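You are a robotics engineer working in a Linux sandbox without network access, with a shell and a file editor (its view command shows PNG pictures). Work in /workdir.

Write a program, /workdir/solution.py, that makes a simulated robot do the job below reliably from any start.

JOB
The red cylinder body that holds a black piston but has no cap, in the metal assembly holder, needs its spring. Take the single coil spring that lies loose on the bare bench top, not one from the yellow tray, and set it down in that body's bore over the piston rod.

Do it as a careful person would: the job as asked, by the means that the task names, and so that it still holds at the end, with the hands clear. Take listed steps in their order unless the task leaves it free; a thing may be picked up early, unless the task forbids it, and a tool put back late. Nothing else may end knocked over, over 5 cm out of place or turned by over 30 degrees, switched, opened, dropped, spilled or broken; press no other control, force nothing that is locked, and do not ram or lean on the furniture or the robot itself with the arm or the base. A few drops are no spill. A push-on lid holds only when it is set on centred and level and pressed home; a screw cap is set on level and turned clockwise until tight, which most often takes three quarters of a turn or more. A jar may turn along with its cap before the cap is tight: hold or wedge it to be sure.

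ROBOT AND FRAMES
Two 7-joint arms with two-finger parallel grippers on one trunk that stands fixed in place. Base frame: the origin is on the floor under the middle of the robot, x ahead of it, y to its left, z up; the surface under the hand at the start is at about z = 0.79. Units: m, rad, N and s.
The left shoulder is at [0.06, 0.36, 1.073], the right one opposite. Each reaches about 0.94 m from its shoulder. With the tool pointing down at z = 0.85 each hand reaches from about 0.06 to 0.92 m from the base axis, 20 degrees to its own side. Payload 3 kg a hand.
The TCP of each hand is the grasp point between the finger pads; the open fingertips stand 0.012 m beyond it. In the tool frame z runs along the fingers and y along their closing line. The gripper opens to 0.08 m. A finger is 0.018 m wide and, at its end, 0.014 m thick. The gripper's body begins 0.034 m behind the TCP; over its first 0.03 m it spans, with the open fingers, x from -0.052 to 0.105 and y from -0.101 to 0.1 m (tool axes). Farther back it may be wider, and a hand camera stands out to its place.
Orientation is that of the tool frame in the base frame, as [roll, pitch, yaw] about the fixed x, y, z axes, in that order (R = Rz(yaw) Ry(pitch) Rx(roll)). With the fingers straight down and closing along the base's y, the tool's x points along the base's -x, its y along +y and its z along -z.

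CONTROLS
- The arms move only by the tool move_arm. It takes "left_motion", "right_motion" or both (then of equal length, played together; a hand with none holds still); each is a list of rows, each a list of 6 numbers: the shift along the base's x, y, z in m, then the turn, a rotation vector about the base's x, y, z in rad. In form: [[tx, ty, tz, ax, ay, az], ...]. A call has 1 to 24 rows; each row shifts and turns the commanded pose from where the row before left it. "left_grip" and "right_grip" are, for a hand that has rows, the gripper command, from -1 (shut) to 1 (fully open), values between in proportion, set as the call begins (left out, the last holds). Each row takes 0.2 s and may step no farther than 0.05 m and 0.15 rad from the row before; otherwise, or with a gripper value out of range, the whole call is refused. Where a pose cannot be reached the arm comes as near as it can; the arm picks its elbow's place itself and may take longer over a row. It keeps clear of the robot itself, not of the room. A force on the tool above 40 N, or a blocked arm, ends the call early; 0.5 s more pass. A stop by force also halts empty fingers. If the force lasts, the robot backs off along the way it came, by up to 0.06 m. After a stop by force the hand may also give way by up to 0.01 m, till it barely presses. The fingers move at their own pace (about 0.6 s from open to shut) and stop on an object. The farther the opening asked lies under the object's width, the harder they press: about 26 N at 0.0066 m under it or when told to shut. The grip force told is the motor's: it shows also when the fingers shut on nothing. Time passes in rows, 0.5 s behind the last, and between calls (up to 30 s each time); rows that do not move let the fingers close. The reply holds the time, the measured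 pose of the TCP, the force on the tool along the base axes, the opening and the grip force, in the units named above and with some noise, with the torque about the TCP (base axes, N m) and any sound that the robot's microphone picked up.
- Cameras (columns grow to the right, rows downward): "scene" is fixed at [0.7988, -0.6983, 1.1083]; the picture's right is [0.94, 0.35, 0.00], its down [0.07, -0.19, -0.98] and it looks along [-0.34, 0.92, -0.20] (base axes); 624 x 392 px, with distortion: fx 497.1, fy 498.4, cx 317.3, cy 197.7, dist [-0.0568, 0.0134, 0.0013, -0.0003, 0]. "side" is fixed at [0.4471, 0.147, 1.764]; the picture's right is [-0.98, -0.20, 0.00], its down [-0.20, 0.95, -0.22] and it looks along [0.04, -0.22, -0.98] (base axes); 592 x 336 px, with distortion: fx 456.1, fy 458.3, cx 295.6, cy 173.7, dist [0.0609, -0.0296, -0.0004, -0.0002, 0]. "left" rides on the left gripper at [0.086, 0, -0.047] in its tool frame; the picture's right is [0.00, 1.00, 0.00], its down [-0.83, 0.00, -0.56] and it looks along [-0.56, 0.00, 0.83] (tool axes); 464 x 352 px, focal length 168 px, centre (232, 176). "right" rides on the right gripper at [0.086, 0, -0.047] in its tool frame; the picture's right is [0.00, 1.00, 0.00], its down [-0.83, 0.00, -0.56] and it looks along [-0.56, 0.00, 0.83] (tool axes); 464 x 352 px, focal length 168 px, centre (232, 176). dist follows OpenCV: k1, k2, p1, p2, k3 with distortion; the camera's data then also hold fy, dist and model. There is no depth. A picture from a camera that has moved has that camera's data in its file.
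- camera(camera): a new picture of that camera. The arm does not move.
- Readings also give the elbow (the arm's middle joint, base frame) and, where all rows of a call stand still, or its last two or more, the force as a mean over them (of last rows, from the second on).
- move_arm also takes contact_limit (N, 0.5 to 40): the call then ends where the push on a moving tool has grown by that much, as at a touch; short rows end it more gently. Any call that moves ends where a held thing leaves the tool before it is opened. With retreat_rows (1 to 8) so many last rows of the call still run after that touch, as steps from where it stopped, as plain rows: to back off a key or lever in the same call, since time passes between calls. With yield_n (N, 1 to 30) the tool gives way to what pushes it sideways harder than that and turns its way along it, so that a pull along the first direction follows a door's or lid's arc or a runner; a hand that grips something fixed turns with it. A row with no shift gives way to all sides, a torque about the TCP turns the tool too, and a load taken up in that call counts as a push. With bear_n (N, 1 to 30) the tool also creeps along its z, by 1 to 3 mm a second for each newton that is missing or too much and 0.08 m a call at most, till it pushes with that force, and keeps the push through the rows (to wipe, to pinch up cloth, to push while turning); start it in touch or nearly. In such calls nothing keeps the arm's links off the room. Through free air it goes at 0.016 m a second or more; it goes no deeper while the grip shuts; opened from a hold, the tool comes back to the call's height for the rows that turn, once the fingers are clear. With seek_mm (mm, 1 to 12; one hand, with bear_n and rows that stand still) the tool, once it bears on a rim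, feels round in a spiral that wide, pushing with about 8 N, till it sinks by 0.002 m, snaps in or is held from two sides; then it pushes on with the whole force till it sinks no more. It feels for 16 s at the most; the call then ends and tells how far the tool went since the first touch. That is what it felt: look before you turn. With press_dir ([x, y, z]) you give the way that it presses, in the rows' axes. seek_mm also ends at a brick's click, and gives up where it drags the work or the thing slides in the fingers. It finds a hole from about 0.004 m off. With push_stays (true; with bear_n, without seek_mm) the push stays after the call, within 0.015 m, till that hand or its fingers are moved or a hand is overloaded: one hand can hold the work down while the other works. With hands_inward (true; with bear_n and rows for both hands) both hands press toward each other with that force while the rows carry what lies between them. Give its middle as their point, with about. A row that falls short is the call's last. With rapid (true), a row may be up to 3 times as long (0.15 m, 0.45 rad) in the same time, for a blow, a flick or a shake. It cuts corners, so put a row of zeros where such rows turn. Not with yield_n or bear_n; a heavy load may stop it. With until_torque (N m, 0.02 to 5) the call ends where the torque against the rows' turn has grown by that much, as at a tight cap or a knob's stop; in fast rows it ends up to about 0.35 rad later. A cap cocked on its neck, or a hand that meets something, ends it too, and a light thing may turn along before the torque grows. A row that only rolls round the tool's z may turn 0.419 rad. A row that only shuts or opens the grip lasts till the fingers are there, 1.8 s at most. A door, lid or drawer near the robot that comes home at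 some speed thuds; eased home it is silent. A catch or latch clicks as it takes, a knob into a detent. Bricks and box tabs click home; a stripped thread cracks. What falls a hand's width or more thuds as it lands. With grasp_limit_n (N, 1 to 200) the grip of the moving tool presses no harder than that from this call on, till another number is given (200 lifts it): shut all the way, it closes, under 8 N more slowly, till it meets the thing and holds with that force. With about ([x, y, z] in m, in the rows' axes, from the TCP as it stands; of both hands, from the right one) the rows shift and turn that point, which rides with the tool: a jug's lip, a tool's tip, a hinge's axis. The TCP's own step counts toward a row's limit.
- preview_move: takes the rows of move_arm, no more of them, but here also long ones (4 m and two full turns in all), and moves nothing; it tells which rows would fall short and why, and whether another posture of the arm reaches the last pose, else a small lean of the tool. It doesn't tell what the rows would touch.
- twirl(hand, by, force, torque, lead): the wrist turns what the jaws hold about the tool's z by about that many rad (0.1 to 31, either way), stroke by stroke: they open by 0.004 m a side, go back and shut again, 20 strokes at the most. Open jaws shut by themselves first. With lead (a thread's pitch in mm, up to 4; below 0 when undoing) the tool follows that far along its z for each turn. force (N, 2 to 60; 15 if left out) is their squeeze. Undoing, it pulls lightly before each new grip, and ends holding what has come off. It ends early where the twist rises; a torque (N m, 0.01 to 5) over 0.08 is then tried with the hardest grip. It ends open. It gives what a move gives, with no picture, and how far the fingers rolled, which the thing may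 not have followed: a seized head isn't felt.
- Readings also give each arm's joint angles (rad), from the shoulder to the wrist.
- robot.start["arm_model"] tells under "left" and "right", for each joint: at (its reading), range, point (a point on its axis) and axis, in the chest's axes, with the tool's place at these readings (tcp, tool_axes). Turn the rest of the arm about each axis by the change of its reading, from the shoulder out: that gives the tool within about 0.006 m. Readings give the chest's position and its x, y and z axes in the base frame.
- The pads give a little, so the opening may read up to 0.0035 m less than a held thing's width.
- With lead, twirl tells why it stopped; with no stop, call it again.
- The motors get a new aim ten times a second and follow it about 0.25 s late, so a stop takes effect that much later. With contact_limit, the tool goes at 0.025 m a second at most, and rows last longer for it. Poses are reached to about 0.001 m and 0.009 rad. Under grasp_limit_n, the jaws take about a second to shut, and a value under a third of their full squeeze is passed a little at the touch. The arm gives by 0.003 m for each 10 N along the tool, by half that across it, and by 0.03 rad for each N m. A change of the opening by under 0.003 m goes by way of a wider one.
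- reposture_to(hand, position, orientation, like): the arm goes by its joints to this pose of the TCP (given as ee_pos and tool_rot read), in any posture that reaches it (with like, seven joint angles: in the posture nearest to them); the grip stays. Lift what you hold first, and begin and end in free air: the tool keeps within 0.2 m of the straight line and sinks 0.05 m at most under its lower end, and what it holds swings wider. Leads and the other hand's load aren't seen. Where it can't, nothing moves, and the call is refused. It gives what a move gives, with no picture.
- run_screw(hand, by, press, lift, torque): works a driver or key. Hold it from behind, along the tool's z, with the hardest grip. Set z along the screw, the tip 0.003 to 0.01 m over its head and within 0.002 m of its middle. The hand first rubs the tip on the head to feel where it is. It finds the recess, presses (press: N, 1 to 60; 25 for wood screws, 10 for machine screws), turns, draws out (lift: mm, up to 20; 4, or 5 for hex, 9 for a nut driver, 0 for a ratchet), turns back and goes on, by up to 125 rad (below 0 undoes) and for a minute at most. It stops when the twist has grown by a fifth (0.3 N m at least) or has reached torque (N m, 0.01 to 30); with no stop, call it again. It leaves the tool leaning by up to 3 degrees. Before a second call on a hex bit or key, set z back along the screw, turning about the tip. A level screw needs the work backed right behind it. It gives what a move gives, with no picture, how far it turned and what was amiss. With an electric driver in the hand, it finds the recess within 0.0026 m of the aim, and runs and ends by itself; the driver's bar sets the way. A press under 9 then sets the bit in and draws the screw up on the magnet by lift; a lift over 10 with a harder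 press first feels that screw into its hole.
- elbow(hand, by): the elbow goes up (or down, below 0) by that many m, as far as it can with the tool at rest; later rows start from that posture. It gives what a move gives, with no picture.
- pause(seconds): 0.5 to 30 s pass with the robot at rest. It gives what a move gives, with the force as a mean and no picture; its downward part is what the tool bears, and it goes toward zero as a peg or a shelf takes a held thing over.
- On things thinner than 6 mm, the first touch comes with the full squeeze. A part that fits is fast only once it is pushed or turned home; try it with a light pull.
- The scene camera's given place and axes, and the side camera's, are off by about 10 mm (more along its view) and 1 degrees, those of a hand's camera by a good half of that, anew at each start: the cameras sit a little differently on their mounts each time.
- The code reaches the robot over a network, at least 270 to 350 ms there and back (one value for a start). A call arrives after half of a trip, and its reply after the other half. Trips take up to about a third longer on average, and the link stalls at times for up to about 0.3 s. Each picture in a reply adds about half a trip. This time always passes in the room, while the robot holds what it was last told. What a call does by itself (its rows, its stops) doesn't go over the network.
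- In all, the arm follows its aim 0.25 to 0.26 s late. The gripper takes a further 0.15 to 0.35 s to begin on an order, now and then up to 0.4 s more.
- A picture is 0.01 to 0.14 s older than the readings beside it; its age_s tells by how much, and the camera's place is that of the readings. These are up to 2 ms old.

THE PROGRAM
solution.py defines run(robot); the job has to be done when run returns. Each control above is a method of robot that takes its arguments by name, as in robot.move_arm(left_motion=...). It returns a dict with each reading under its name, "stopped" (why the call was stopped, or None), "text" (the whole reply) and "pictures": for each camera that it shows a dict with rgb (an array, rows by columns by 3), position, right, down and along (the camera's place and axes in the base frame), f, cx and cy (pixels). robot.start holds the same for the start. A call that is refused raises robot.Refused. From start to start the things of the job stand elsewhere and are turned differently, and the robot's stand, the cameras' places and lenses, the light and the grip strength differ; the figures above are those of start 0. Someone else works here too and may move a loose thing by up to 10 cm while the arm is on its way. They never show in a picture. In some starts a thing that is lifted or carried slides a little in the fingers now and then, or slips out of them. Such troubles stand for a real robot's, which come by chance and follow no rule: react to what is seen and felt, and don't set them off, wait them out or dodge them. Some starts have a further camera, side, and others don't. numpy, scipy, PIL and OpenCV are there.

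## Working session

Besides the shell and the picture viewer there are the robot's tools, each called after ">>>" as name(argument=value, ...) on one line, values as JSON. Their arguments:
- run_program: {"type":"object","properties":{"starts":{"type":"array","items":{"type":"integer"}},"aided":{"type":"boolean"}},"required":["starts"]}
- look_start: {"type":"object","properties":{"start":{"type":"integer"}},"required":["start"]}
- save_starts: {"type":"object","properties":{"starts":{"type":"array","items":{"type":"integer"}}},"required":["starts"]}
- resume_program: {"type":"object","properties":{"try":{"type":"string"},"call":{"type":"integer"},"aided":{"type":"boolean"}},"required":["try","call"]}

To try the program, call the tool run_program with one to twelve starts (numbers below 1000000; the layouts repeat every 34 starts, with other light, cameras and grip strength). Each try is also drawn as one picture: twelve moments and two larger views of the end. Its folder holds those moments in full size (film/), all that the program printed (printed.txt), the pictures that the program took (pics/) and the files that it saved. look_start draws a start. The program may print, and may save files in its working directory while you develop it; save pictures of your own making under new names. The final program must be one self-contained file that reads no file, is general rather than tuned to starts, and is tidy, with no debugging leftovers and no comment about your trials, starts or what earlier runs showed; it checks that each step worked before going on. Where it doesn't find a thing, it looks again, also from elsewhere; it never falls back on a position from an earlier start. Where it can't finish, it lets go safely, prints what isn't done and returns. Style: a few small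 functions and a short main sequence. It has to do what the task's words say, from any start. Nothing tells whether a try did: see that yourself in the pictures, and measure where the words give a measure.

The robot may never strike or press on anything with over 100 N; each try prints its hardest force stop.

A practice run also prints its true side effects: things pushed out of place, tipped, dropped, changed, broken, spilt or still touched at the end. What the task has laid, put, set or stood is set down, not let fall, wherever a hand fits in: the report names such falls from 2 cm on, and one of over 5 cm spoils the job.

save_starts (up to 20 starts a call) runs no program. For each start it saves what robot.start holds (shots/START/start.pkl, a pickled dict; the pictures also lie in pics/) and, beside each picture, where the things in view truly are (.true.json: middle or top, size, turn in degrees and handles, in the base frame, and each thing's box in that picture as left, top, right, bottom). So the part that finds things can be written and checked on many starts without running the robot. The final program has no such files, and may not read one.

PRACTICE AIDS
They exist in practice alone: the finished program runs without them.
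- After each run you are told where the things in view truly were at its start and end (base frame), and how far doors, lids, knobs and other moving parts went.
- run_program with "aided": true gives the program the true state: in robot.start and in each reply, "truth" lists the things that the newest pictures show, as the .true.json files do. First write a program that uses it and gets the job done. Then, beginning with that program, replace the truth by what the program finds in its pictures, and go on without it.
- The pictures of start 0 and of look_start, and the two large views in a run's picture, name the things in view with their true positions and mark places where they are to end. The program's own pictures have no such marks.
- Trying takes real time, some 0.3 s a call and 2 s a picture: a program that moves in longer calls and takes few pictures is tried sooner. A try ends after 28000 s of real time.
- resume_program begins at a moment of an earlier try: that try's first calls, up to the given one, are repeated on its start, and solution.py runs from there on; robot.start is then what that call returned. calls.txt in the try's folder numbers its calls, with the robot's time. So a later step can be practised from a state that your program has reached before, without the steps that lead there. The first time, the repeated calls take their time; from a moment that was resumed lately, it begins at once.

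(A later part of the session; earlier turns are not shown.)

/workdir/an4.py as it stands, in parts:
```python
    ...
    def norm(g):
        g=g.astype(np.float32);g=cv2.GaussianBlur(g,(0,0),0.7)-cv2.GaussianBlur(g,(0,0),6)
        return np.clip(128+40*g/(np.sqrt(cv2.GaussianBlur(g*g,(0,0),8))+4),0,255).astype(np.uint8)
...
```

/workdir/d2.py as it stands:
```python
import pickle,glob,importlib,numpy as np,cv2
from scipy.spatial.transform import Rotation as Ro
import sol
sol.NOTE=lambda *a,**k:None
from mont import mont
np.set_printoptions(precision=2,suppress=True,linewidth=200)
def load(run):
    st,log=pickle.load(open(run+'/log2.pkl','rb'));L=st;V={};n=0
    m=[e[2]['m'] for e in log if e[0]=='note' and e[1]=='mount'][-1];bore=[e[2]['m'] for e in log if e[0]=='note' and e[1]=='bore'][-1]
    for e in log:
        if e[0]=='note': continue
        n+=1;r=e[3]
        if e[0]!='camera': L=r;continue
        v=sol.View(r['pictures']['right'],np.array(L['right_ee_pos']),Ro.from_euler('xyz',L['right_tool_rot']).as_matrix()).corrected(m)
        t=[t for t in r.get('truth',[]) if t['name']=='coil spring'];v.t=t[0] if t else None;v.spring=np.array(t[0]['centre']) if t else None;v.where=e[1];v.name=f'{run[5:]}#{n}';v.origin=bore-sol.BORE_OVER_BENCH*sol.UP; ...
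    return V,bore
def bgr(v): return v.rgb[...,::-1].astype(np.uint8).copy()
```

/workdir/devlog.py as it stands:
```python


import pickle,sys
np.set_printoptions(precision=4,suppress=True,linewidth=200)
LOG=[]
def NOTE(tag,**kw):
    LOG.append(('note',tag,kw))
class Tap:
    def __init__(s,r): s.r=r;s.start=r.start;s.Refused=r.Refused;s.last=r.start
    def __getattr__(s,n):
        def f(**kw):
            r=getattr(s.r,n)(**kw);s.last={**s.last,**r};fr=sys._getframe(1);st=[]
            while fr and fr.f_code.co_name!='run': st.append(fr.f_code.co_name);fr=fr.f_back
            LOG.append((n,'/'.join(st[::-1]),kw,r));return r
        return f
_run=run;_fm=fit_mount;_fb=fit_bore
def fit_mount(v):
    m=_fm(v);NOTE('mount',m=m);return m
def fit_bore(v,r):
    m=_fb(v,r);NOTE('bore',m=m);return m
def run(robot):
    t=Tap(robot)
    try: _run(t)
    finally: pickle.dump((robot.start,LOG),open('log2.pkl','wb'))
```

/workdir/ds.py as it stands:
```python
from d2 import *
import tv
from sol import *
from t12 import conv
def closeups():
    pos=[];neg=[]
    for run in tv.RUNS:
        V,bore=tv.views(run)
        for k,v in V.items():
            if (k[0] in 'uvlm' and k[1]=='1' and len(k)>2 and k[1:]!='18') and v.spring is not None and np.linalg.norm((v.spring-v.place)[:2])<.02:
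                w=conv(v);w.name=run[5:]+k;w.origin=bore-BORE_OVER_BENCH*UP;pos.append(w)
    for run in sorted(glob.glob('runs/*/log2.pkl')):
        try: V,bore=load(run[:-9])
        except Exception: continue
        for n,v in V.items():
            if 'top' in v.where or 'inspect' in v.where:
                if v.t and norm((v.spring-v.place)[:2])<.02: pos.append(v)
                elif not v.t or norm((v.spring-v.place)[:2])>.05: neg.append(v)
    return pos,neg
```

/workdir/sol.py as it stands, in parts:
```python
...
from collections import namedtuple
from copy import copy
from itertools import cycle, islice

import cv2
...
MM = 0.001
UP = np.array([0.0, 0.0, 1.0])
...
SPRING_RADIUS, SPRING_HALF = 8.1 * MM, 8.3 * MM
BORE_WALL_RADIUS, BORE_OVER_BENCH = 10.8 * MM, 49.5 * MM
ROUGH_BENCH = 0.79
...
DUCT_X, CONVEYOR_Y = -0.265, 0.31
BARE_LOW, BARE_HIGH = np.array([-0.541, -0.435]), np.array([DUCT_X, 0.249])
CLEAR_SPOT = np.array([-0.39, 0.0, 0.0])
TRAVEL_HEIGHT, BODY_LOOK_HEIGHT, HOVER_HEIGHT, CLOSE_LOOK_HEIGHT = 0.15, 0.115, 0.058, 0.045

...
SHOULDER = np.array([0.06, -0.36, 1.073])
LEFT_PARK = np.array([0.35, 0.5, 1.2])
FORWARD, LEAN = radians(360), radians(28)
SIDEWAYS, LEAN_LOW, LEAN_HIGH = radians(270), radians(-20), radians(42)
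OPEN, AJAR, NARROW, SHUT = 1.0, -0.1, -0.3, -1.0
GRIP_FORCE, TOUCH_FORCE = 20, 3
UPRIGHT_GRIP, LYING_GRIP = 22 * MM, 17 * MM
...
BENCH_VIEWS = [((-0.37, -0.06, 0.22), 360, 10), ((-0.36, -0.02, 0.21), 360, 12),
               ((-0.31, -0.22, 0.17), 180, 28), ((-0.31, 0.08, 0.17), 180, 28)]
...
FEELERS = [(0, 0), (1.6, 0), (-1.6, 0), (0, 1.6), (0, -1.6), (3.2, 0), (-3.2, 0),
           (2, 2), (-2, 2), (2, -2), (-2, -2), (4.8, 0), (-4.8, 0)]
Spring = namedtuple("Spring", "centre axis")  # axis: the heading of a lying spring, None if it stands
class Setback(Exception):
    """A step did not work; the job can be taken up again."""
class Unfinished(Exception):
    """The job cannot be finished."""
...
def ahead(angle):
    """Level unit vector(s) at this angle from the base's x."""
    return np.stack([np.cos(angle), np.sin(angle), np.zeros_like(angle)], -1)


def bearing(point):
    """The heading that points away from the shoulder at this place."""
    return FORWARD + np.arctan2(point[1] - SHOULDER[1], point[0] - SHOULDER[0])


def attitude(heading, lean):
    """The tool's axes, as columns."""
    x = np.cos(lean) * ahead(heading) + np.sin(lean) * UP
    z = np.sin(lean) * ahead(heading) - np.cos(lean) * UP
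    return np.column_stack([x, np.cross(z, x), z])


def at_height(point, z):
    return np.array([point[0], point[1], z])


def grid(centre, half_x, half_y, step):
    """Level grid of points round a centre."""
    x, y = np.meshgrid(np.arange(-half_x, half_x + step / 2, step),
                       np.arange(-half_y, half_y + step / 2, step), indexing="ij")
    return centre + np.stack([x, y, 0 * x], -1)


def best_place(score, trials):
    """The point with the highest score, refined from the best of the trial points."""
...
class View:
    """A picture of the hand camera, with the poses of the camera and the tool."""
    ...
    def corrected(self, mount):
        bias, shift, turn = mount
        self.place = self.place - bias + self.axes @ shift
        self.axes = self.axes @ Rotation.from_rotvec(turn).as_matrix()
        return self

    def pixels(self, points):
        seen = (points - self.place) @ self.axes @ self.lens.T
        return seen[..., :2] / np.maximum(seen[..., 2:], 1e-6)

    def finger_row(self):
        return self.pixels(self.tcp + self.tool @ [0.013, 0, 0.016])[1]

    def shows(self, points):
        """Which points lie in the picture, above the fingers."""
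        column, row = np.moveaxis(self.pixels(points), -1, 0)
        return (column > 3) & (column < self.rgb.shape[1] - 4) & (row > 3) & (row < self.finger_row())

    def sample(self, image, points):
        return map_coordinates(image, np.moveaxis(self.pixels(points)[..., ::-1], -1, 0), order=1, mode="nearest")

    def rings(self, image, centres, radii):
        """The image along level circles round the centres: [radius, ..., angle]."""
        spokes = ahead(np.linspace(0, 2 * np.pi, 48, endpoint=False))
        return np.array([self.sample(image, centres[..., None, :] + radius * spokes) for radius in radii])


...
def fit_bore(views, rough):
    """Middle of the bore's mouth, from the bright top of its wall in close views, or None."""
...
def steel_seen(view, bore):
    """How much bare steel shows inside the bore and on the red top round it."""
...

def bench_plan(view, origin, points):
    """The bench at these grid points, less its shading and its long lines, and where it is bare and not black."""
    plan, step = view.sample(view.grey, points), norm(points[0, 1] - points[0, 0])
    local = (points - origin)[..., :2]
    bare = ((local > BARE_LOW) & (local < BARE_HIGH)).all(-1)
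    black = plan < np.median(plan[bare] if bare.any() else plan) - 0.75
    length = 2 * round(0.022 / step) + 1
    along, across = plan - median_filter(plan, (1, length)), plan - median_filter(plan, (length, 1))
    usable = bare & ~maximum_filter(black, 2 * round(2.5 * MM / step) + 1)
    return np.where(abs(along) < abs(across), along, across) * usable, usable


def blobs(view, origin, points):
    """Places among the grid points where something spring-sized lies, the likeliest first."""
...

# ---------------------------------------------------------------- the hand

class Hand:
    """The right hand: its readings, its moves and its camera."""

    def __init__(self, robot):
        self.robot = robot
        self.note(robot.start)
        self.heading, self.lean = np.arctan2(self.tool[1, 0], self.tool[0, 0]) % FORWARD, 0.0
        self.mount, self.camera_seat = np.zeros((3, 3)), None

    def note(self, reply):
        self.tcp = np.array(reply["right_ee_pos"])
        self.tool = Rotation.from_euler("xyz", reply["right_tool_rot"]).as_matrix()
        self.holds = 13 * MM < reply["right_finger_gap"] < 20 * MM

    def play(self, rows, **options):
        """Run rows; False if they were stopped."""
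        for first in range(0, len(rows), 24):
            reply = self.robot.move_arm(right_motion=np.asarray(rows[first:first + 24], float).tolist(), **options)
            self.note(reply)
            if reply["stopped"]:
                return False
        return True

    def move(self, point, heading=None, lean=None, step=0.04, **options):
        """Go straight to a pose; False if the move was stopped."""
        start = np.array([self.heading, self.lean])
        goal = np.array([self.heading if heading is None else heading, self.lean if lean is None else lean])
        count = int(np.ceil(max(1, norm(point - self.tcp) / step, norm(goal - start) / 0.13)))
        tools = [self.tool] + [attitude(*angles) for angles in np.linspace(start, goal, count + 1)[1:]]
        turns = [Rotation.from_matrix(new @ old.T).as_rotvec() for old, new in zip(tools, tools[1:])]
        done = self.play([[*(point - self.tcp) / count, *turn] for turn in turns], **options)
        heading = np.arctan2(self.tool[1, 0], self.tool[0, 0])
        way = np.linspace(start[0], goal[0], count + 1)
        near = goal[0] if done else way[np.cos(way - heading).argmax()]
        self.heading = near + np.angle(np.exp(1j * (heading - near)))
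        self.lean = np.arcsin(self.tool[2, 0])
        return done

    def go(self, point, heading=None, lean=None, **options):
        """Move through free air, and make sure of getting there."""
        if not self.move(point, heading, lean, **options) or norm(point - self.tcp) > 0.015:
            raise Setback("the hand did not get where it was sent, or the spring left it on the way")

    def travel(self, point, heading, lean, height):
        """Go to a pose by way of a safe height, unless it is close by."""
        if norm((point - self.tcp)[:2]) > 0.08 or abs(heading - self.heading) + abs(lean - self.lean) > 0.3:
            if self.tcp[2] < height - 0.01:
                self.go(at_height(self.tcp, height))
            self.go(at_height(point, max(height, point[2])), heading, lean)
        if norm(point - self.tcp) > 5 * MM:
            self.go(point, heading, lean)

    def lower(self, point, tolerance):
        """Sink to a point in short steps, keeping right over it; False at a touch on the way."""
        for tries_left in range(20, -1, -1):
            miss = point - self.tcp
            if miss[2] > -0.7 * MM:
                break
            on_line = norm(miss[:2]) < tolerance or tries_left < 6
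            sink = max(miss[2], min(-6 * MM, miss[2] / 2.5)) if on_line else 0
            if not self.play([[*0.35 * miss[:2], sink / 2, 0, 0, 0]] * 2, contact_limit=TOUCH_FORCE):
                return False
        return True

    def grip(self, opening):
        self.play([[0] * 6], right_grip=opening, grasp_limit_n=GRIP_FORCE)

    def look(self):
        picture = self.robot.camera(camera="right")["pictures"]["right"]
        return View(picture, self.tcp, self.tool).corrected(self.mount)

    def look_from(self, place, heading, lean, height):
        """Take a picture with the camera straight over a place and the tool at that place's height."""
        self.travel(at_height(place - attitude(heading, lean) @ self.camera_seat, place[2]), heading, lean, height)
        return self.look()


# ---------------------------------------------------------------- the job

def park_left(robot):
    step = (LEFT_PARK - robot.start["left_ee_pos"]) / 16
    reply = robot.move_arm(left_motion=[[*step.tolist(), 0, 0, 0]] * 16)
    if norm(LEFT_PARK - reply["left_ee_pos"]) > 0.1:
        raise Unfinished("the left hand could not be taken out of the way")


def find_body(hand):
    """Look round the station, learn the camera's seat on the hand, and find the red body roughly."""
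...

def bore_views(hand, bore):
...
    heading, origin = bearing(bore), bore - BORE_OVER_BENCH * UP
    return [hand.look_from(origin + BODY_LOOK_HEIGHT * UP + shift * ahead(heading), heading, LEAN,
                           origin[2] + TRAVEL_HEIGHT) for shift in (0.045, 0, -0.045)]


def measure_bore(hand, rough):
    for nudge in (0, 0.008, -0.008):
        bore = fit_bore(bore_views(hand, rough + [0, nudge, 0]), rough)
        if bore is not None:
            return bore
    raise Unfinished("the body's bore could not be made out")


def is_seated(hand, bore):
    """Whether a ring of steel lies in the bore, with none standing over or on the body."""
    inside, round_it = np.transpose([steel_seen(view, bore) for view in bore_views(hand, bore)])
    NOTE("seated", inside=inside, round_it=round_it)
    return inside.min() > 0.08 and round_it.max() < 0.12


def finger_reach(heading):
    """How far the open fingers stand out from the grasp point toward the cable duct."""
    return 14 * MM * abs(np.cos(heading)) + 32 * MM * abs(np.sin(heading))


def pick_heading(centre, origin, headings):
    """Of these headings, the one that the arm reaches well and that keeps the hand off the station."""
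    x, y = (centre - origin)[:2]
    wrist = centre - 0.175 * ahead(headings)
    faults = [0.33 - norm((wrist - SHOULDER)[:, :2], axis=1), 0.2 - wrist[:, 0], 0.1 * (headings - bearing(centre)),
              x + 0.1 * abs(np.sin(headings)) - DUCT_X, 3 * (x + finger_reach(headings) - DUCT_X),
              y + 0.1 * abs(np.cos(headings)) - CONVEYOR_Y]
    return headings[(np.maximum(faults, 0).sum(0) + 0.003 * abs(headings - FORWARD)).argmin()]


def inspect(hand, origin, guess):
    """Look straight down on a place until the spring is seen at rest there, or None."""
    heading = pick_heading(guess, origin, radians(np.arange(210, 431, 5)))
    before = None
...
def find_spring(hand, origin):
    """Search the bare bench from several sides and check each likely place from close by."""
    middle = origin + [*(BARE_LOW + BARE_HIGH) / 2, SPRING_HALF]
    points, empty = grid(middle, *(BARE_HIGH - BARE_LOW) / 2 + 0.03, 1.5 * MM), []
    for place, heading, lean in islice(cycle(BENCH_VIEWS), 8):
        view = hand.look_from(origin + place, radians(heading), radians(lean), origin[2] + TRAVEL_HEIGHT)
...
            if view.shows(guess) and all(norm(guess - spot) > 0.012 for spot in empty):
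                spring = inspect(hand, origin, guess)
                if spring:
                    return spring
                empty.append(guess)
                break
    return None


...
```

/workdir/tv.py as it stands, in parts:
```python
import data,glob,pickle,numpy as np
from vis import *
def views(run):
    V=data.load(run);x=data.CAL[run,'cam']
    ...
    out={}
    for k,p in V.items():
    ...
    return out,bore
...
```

```bash
cd /workdir; python - <<'E'
s=open('sol.py').read()
def rep(a,b):
    global s
    assert s.count(a)==1,(s.count(a),a)
    s=s.replace(a,b)
a=s.index('def bench_plan');b=s.index('# ---------------------------------------------------------------- the hand')
s=s[:a]+'''def coil_places(view, origin, points, least):
    """Grid points on the bare bench where a spring-sized patch of curved or slanted wire shows, best first.

    The mixed derivative is blind to the bench's shading and to the station's straight edges and seams.
    """
    step = norm(points[0, 1] - points[0, 0])
    plan, blur = view.sample(view.grey, points), 0.9 * MM / step
    mixed, slope_x, slope_y = (gaussian_filter(plan, blur, order) * blur ** sum(order)
                               for order in ((1, 1), (1, 0), (0, 1)))
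    wire = mixed ** 2 / (mixed ** 2 + 0.03 * (slope_x ** 2 + slope_y ** 2) + 0.004 ** 2)
    local = (points - origin)[..., :2]
    bare = ((local > BARE_LOW) & (local < BARE_HIGH)).all(-1) & view.shows(points)
    if not bare.any():
        return []
    disc = norm(grid(0 * UP, 16 * step, 16 * step, step), axis=-1) < 9.5 * MM
    score = cv2.filter2D((wire - np.median(wire[bare])) * bare, -1, disc / disc.sum())
    peaks = (score == maximum_filter(score, round(0.02 / step))) & (score > least)
    NOTE("places", at=points[peaks], score=score[peaks])
    return list(points[peaks][np.argsort(-score[peaks])])


def fit_ring(view, rough):
    """Middle of an upright spring seen from above; its wire may be darker or brighter than the bench."""
    def score(centres):
        inner, wire, outer, far = view.rings(view.grey, centres, SPRING_RADIUS + np.array([-1, 0, 1, 2]) * 2.6 * MM)
        ridge = np.maximum(wire - np.maximum(inner, outer), np.minimum(inner, outer) - wire)
        return (np.tanh(10 * ridge) + np.tanh(10 * abs(wire - outer)) - np.tanh(10 * abs(outer - far))).mean(-1)

    return best_place(score, grid(rough, 4 * MM, 4 * MM, 0.5 * MM))


def read_spring(view, origin, guess):
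    """The spring near a guess, seen from straight above: a ring if it stands, stripes if it lies. Or None."""
    points = grid(guess, 0.045, 0.045, 0.6 * MM)
    near = [place for place in coil_places(view, origin, points, 0.27) if norm(place - guess) < 0.03]
    if not near:
        return None
    ring = fit_ring(view, near[0])
    plan = view.sample(view.grey, points)
    plan -= median_filter(plan, (1, 75))
    fine, radius = abs(gaussian_filter(plan, 0.7) - gaussian_filter(plan, 2.5)), norm(points - ring, axis=-1)
    filled = fine[radius < 5.5 * MM].mean() / fine[abs(radius - SPRING_RADIUS) < 1.5 * MM].mean()
    slope = gaussian_filter(plan, 0.8, (1, 0)) + 1j * gaussian_filter(plan, 0.8, (0, 1))
    stripes = (slope ** 2 / (abs(slope) ** 2 + 0.012 ** 2))[norm(points - near[0], axis=-1) < 10 * MM].mean()
    NOTE("read", ring=ring, blob=near[0], filled=filled, stripes=abs(stripes))
    if filled / 0.75 + abs(stripes) / 0.14 > 2:
        return Spring(near[0], np.angle(stripes) / 2)
    return Spring(ring, None)


'''+s[b:]
rep("+ 0.03, 1.5 * MM), []","+ 0.02, MM), []")
rep('''        for guess in blobs(view, origin, points):
            if view.shows(guess) and all(''','''        for guess in coil_places(view, origin, points, 0.18):
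            if all(''')
open('sol.py','w').write(s)
E
cat > t17.py <<'E'
from ds import *
N=[];sol.NOTE=lambda t,**k:N.append(k)
pos,neg=closeups();U=[];L=[]
for v in pos:
    N.clear();c=at_height(v.spring,v.origin[2]+SPRING_HALF);s=read_spring(v,v.origin,c+[.003,-.002,0])
    if s is None: print('missed',v.name,N);continue
    up=v.t['tilt'] in (0,180);e=(s.centre-c)[:2]*1000
    ax=0 if s.axis is None else (np.degrees(s.axis)-v.t['yaw']-90+90)%180-90
    row=[N[0]['score'].max(),N[1]['filled'],N[1]['stripes'],N[1]['filled']/.75+N[1]['stripes']/.14,*e,norm(e),ax];(U if up else L).append(row)
    if up!=(s.axis is None) or norm(e)>(1.2 if up else 2.5) or abs(ax)>14: print(v.name,v.t['tilt'],np.round(row,2))
for X in (U,L): print(len(X));print(np.percentile(X,[0,50,100],axis=0).round(2),np.std(X,0)[4:].round(2))
for v in neg:
    N.clear();c=at_height(v.place,v.origin[2]+SPRING_HALF);P=coil_places(v,v.origin,grid(c,.045,.045,.0006),0.05);print(v.name,N[0]['score'].round(2) if N else '',end='; ')
print()
for run in sorted(glob.glob('runs/01*/log2.pkl')):
    V,bore=load(run[:-9]);o=[]
    for v in V.values():
        if v.where.endswith('pick_up/look') and v.t:
            N.clear();c=at_height(v.spring,v.origin[2]+SPRING_HALF);P=coil_places(v,v.origin,grid(c,.03,.03,.0006),0.05)
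            o.append((round(v.finger_row()-v.pixels(c)[1]),round(norm(P[0]-c)*1000,1),round(float(N[0]['score'].max()),2)) if P else None)
    print(run,str(o).replace('np.float64',''))
E
python t17.py
```

```text
008_start3v12 0 [ 0.56  0.39  0.02  0.69 -1.21  0.79  1.45  0.  ]
010_start11#46 0 [ 0.52  0.37  0.08  1.1  -1.15 -0.78  1.39  0.  ]
010_start11#68 0 [ 0.56  0.37  0.04  0.78  0.22 -1.39  1.41  0.  ]
010_start11#261 90 [ 0.67  1.24  0.27  3.58 -1.8  -2.6   3.16  1.67]
010_start11#262 90 [ 0.67  1.11  0.28  3.49 -1.8  -2.6   3.16  1.15]
010_start11#293 90 [0.63 0.96 0.32 3.55 1.2  2.8  3.05 1.23]
010_start25#104 0 [ 0.51  0.41  0.08  1.11  0.03 -1.53  1.53  0.  ]
010_start25#210 90 [ 0.49  1.49  0.25  3.79  3.   -2.    3.61  1.16]
010_start25#211 90 [ 0.51  1.38  0.26  3.7   3.   -2.    3.61 -4.04]
010_start3#272 90 [ 0.63  1.03  0.33  3.74  1.2  -2.6   2.86  3.19]
37
[[ 0.43  0.24  0.01  0.39 -1.21 -1.53  0.14  0.  ]
 [ 0.53  0.32  0.04  0.78 -0.29 -0.03  0.83  0.  ]
 [ 0.59  0.49  0.17  1.61  0.87  1.12  1.53  0.  ]] [0.5  0.63 0.35 0.  ]
39
[[  0.4    0.76   0.21   2.78  -2.4   -2.6    0.2  -12.56]
 [  0.54   1.21   0.3    3.77   0.    -0.2    1.52  -0.95]
 [  0.67   1.87   0.41   4.89   3.     2.8    3.61   9.12]] [1.45 1.27 0.86 4.47]
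009_start21#30 [0.12 0.06]; 009_start21#32 [0.12 0.06]; 009_start21#35 [0.11]; 009_start21#38 [0.13]; 009_start21#40 [0.13]; 010_start11#34 [0.08 0.07]; 010_start21#28 [0.14]; 010_start21#30 [0.15]; 010_start21#34 [0.06]; 010_start25#28 [0.14 0.06]; 010_start25#30 [0.06 0.12]; 010_start25#34 [0.08]; 010_start3#28 [0.14]; 010_start3#30 [0.12]; 010_start3#34 [0.05 0.06 0.08]; 
runs/010_start11/log2.pkl [(-9, (14.4), 0.33), (-2, (6.7), 0.32), (0, (5.4), 0.43), (0, (7.2), 0.43), (-1, (8.4), 0.41), (-6, (12.0), 0.28), (-1, (8.3), 0.36), (2, (7.5), 0.4), (1, (9.3), 0.4), (0, (8.9), 0.43), (-7, (12.0), 0.32)]
runs/010_start21/log2.pkl [(-1, (8.5), 0.3)]
runs/010_start25/log2.pkl [(-9, (15.0), 0.22), (-6, (13.2), 0.3), (-2, (5.4), 0.42), (-4, (9.7), 0.29), (-1, (7.2), 0.4), (-10, (13.0), 0.12), (-4, (12.7), 0.35), (-1, (8.6), 0.35), (-5, (12.8), 0.27), (-5, (12.3), 0.31), (-10, (13.9), 0.19)]
runs/010_start3/log2.pkl [(-7, (15.1), 0.21), (-6, (10.8), 0.15), (-2, (5.4), 0.27), (-3, (9.6), 0.31), (-3, (8.7), 0.3), (-11, (18.7), 0.1), (-6, (14.5), 0.22), (-4, (9.1), 0.27), (-5, (12.8), 0.29), (-4, (12.1), 0.29), (-10, (15.6), 0.16)]
```

```bash
cd /workdir; python - <<'E'
s=open('sol.py').read()
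def rep(a,b):
    global s
    assert s.count(a)==1,(s.count(a),a)
    s=s.replace(a,b)
a=s.index('class Hand');b=s.index('# ---------------------------------------------------------------- the job')
s=s[:a]+'''class Hand:
    """The right hand: its readings, its moves and its camera."""

    def __init__(self, robot):
        self.robot = robot
        self.mount, self.camera_seat = np.zeros((3, 3)), None
        self.safe_z = ROUGH_BENCH + TRAVEL_HEIGHT
        self.note(robot.start)

    def note(self, reply):
        self.tcp = np.array(reply["right_ee_pos"])
        self.tool = Rotation.from_euler("xyz", reply["right_tool_rot"]).as_matrix()
        self.heading = (np.arctan2(self.tool[1, 0], self.tool[0, 0]) - LEAST_HEADING) % (2 * np.pi) + LEAST_HEADING
        self.lean = np.arcsin(self.tool[2, 0])
        self.holds = 13 * MM < reply["right_finger_gap"] < 25 * MM

    def play(self, rows, **options):
        """Run rows; False if they were stopped."""
        for first in range(0, len(rows), 24):
            reply = self.robot.move_arm(right_motion=np.asarray(rows[first:first + 24], float).tolist(), **options)
            self.note(reply)
            if reply["stopped"]:
                return False
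        return True

    def move(self, point, heading=None, lean=None, step=0.04, **options):
        """Go straight to a point, and to a heading and lean if given; False if the move was stopped."""
        start = np.array([self.heading, self.lean])
        goal = start if heading is None else np.array([heading, lean])
        count = int(np.ceil(max(1, norm(point - self.tcp) / step, norm(goal - start) / 0.12)))
        tools = [self.tool] + [attitude(*angles) for angles in np.linspace(start, goal, count + 1)[1:]]
        turns = [Rotation.from_matrix(new @ old.T).as_rotvec() for old, new in zip(tools, tools[1:])]
        return self.play([[*(point - self.tcp) / count, *turn] for turn in turns], **options)

    def go(self, point, heading=None, lean=None, **options):
        """Move through free air, and make sure of getting there with what is held."""
        held = self.holds
        arrived = self.move(point, heading, lean, **options) and norm(point - self.tcp) < 0.015
        if held and not self.holds:
            raise Setback("the spring left the fingers")
        if not arrived:
            raise Setback("the hand was stopped on its way")

    def travel(self, point, heading, lean):
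        """Go to a pose by way of the safe height, unless it is close by."""
        far = norm((point - self.tcp)[:2]) > 0.08 or abs(heading - self.heading) + abs(lean - self.lean) > 0.3
        if far and self.tcp[2] < self.safe_z - 0.01:
            self.go(at_height(self.tcp, self.safe_z))
        if far and point[2] < self.safe_z:
            self.go(at_height(point, self.safe_z), heading, lean)
        self.go(point, heading, lean)

    def lower(self, point, tolerance):
        """Sink to a point in short steps, keeping right over it; False at a touch on the way."""
        for steps_left in range(20, 0, -1):
            miss = point - self.tcp
            if miss[2] > -0.7 * MM:
                break
            on_line = norm(miss[:2]) < max(tolerance, -0.1 * miss[2]) or steps_left < 7
            sink = max(miss[2], min(-6 * MM, miss[2] / 2)) if on_line else 0
            if not self.play([[*0.35 * miss[:2], sink / 2, 0, 0, 0]] * 2, contact_limit=TOUCH_FORCE):
                return False
        return True

    def grip(self, opening):
        self.play([[0] * 6], right_grip=opening, grasp_limit_n=GRIP_FORCE)

    def look(self):
        picture = self.robot.camera(camera="right")["pictures"]["right"]
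        return View(picture, self.tcp, self.tool).corrected(self.mount)

    def look_from(self, place, heading, lean):
        """Take a picture with the camera straight over a place and the tool at that place's height."""
        self.travel(at_height(place - attitude(heading, lean) @ self.camera_seat, place[2]), heading, lean)
        return self.look()


'''+s[b:]
rep('''FORWARD, LEAN = radians(360), radians(28)
''','''LEAST_HEADING, FORWARD, LEAN = radians(150), radians(360), radians(28)
PICK_HEADINGS = radians(np.arange(210, 431, 5))
''')
rep("OPEN, AJAR, NARROW, SHUT = 1.0, -0.1, -0.3, -1.0","AJAR, SHUT = -0.1, -1.0")
a=s.index('def bore_views')
s=s[:a]+'''def bore_views(hand, bore):
    """Pictures of the body from beyond it, from above and from before it."""
    heading, above = bearing(bore), bore + (BODY_LOOK_HEIGHT - BORE_OVER_BENCH) * UP
    return [hand.look_from(above + shift * ahead(heading), heading, LEAN) for shift in (0.045, 0, -0.045)]


def measure_bore(hand, rough):
    for sideways in (0, 0.01, -0.01):
        bore = fit_bore(bore_views(hand, rough + [0, sideways, 0]), rough)
        if bore is not None:
            return bore
    raise Unfinished("the body's bore could not be made out")


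def finger_reach(heading):
    """How far the open fingers stand out from the grasp point toward the cable duct."""
    return 14 * MM * abs(np.cos(heading)) + 32 * MM * abs(np.sin(heading))


def pick_heading(centre, origin, headings=PICK_HEADINGS):
    """Of these headings, the one that the arm reaches well and that keeps the hand off the station."""
    x, y = (centre - origin)[:2]
    wrist = centre - 0.175 * ahead(headings)
    faults = [0.33 - norm((wrist - SHOULDER)[:, :2], axis=1), 0.2 - wrist[:, 0], 0.1 * (headings - bearing(centre)),
              x + 0.1 * abs(np.sin(headings)) - DUCT_X, 3 * (x + finger_reach(headings) - DUCT_X),
              y + 0.1 * abs(np.cos(headings)) - CONVEYOR_Y]
    return headings[(np.maximum(faults, 0).sum(0) + 0.003 * abs(headings - FORWARD)).argmin()]


def inspect(hand, origin, guess):
    """Look straight down on a place until the spring is seen at rest there, or None."""
    heading, before = pick_heading(guess, origin), None
    for _ in range(6):
        view = hand.look_from(at_height(guess, origin[2] + CLOSE_LOOK_HEIGHT), heading, LEAN)
        spring = read_spring(view, origin, guess)
        if spring is None:
            return None
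        if before and (spring.axis is None) == (before.axis is None) and norm(spring.centre - before.centre) < 2 * MM:
            return spring._replace(centre=(spring.centre + before.centre) / 2)
        before = spring if norm((spring.centre - view.place)[:2]) < 6 * MM else None
        guess = spring.centre
    return None


def find_spring(hand, origin):
    """Search the bare bench from several sides and check each likely place from close by."""
    points = grid(origin + [*(BARE_LOW + BARE_HIGH) / 2, SPRING_HALF], *(BARE_HIGH - BARE_LOW) / 2 + 0.02, MM)
    empty = []
    for place, heading, lean in BENCH_VIEWS * 2:
        view = hand.look_from(origin + place, radians(heading), radians(lean))
        guesses = [guess for guess in coil_places(view, origin, points, 0.18)
                   if all(norm(guess - spot) > 0.012 for spot in empty)]
        spring = inspect(hand, origin, guesses[0]) if guesses else None
        if spring:
            return spring
        empty += guesses[:1]
    return None


def grasp(hand, point, heading, lean):
    """Come down from above with the fingers ajar, and shut them on the spring."""
    hand.travel(point + 0.038 * UP, heading, lean)
    if not hand.lower(point, 1.2 * MM):
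        raise Setback("the fingers touched something on the way down to the spring")
    hand.grip(SHUT)
    if not hand.holds:
        raise Setback("the fingers did not catch the spring")


def pick_up(hand, origin, centre, heading, lean, height):
    """Take the spring from the bench; gives the place of its foot in the tool's axes."""
    shy_of_duct = np.clip(centre[0] + finger_reach(heading) + 2 * MM - origin[0] - DUCT_X, 0, 7 * MM)
    grasp(hand, at_height(centre - [shy_of_duct, 0, 0], origin[2] + height), heading, lean)
    return (at_height(centre, origin[2]) - hand.tcp) @ hand.tool * [1, 0, 1]


def put_down(hand, origin, heading, lean):
    """Set the held spring on the clear middle of the bench and let go."""
    spot = origin + CLEAR_SPOT
    hand.travel(spot + 0.035 * UP, heading, lean)
    hand.move(spot + 0.016 * UP, step=2 * MM, contact_limit=2)
    hand.grip(AJAR)
    hand.go(hand.tcp + 0.04 * UP)


def stand_up(hand, origin, spring):
    """Lay a lying spring out in the clear or, once it is there, tip it onto its end."""
    off_x, off_y = abs(spring.centre - origin - CLEAR_SPOT)[:2]
    if off_x < 0.025 and off_y < 0.05 and abs(np.sin(spring.axis - SIDEWAYS)) < 0.4:
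        heading = SIDEWAYS + np.arctan(np.tan(spring.axis - SIDEWAYS))
        pick_up(hand, origin, spring.centre + 4 * MM * ahead(heading), heading, LEAN_LOW, LYING_GRIP)
        put_down(hand, origin, SIDEWAYS, LEAN_HIGH)
    else:
        heading = pick_heading(spring.centre, origin, spring.axis + radians([270, 360, 450]))
        pick_up(hand, origin, spring.centre, heading, LEAN, LYING_GRIP)
        put_down(hand, origin, SIDEWAYS if abs(np.cos(heading - spring.axis)) > 0.5 else FORWARD, LEAN)


def set_in_bore(hand, bore, foot):
    """Carry the spring over the bore, feel it in and let go."""
    heading = bearing(bore)
    mouth = bore - attitude(heading, LEAN) @ foot
    hand.travel(mouth + 14 * MM * UP, heading, LEAN)
    for along, across in FEELERS:
        aim = mouth + (along * ahead(heading) + across * ahead(heading + np.pi / 2)) * MM
        hand.lower(aim - 3.5 * MM * UP, 0.6 * MM)
        NOTE("feel", step=(along, across), depth=(mouth - hand.tcp) * 1000)
        if not hand.holds:
            raise Setback("the spring left the fingers")
        if hand.tcp[2] < mouth[2] - 1.5 * MM:
            hand.grip(AJAR)
            hand.go(hand.tcp + 0.04 * UP, step=0.01)
            return
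        hand.go(hand.tcp + 3 * MM * UP)
    raise Setback("the spring did not go into the bore")


def check_seated(hand, bore):
    """Whether a ring of steel lies in the bore. A spring that is left on top of the body is taken off again."""
    inside, on_top = np.transpose([steel_seen(view, bore) for view in bore_views(hand, bore)])
    NOTE("seated", inside=inside, on_top=on_top)
    if on_top.max() > 0.12:
        grasp(hand, bore + 20 * MM * UP, bearing(bore), LEAN)
        raise Setback("the spring stayed on top of the body")
    return inside.min() > 0.08


def free_hand(hand, origin):
    """Put down whatever is held, lift the hand clear and open the fingers."""
    if hand.holds:
        with suppress(Setback):
            put_down(hand, origin, SIDEWAYS, LEAN)
    hand.move(at_height(hand.tcp, max(hand.tcp[2], hand.safe_z)))
    if not hand.holds:
        hand.grip(AJAR)


def fit_spring(hand, bore):
    """Bring the spring from the bench into the bore, starting over where a step fails."""
    origin = bore - BORE_OVER_BENCH * UP
    for _ in range(12):
        try:
            spring = find_spring(hand, origin)
            if spring and spring.axis is not None:
                stand_up(hand, origin, spring)
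                continue
            if spring:
                foot = pick_up(hand, origin, spring.centre, pick_heading(spring.centre, origin), LEAN, UPRIGHT_GRIP)
                set_in_bore(hand, bore, foot)
            if check_seated(hand, bore):
                return
            if not spring:
                raise Unfinished("the spring is neither on the bare bench nor in the bore")
        except Setback as setback:
            print("Starting over:", setback)
        finally:
            free_hand(hand, origin)
    raise Unfinished("the spring could not be brought into the bore")


def run(robot):
    hand = Hand(robot)
    try:
        park_left(robot)
        hand.grip(AJAR)
        bore = measure_bore(hand, find_body(hand))
        fit_spring(hand, bore)
        print("Done: the spring sits in the bore, over the piston rod.")
    except (Setback, Unfinished, robot.Refused) as reason:
        print("Not done: the spring is not set in the bore;", reason)
'''
rep("from copy import copy\nfrom itertools import cycle, islice\n","from contextlib import suppress\nfrom copy import copy\n")
rep("TRAVEL_HEIGHT, BODY_LOOK_HEIGHT, HOVER_HEIGHT, CLOSE_LOOK_HEIGHT = 0.15, 0.115, 0.058, 0.045","TRAVEL_HEIGHT, BODY_LOOK_HEIGHT, CLOSE_LOOK_HEIGHT = 0.15, 0.115, 0.045")
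open('sol.py','w').write(s)
E
cat > rep.py <<'E'
import pickle,sys,glob,numpy as np
np.set_printoptions(precision=2,suppress=True,linewidth=220)
for run in sorted(sum([glob.glob(f'runs/{a}*') for a in sys.argv[1:]],[])):
    st,log=pickle.load(open(run+'/log2.pkl','rb'));o=[];n=0
    for e in log:
        if e[0]=='note':
            k=e[2]
            if e[1]=='bore': b=k['m'];o.append(f"bore {(np.array([(b[0]-.0225+.025)%.05-.025,(b[1]-.005+.025)%.05-.025,b[2]-.8395])*1000).round(1) if b is not None else None}")
            if e[1]=='feel': o.append(f"feel{k['step']}{k['depth'].round(1)}")
            if e[1]=='seated': o.append(f"in{k['inside']} top{k['on_top']}")
            if e[1]=='read': o.append('r%.1f'%(k['filled']/.75+k['stripes']/.14))
            if e[1]=='places': o.append('p'+str(np.sort(k['score'])[::-1][:2]))
        else:
            n+=1;r=e[3]
            if r['stopped']: o.append(f"<{n} {e[1].split('/')[1]} {r['stopped'].split(':')[1][1:30]} {np.round(r['right_ee_pos'],3).tolist()}>")
    print(run[5:],' '.join(o))
E
cat sol.py devlog.py > solution.py; python -c "import solution"
```

```text
(no output)
```

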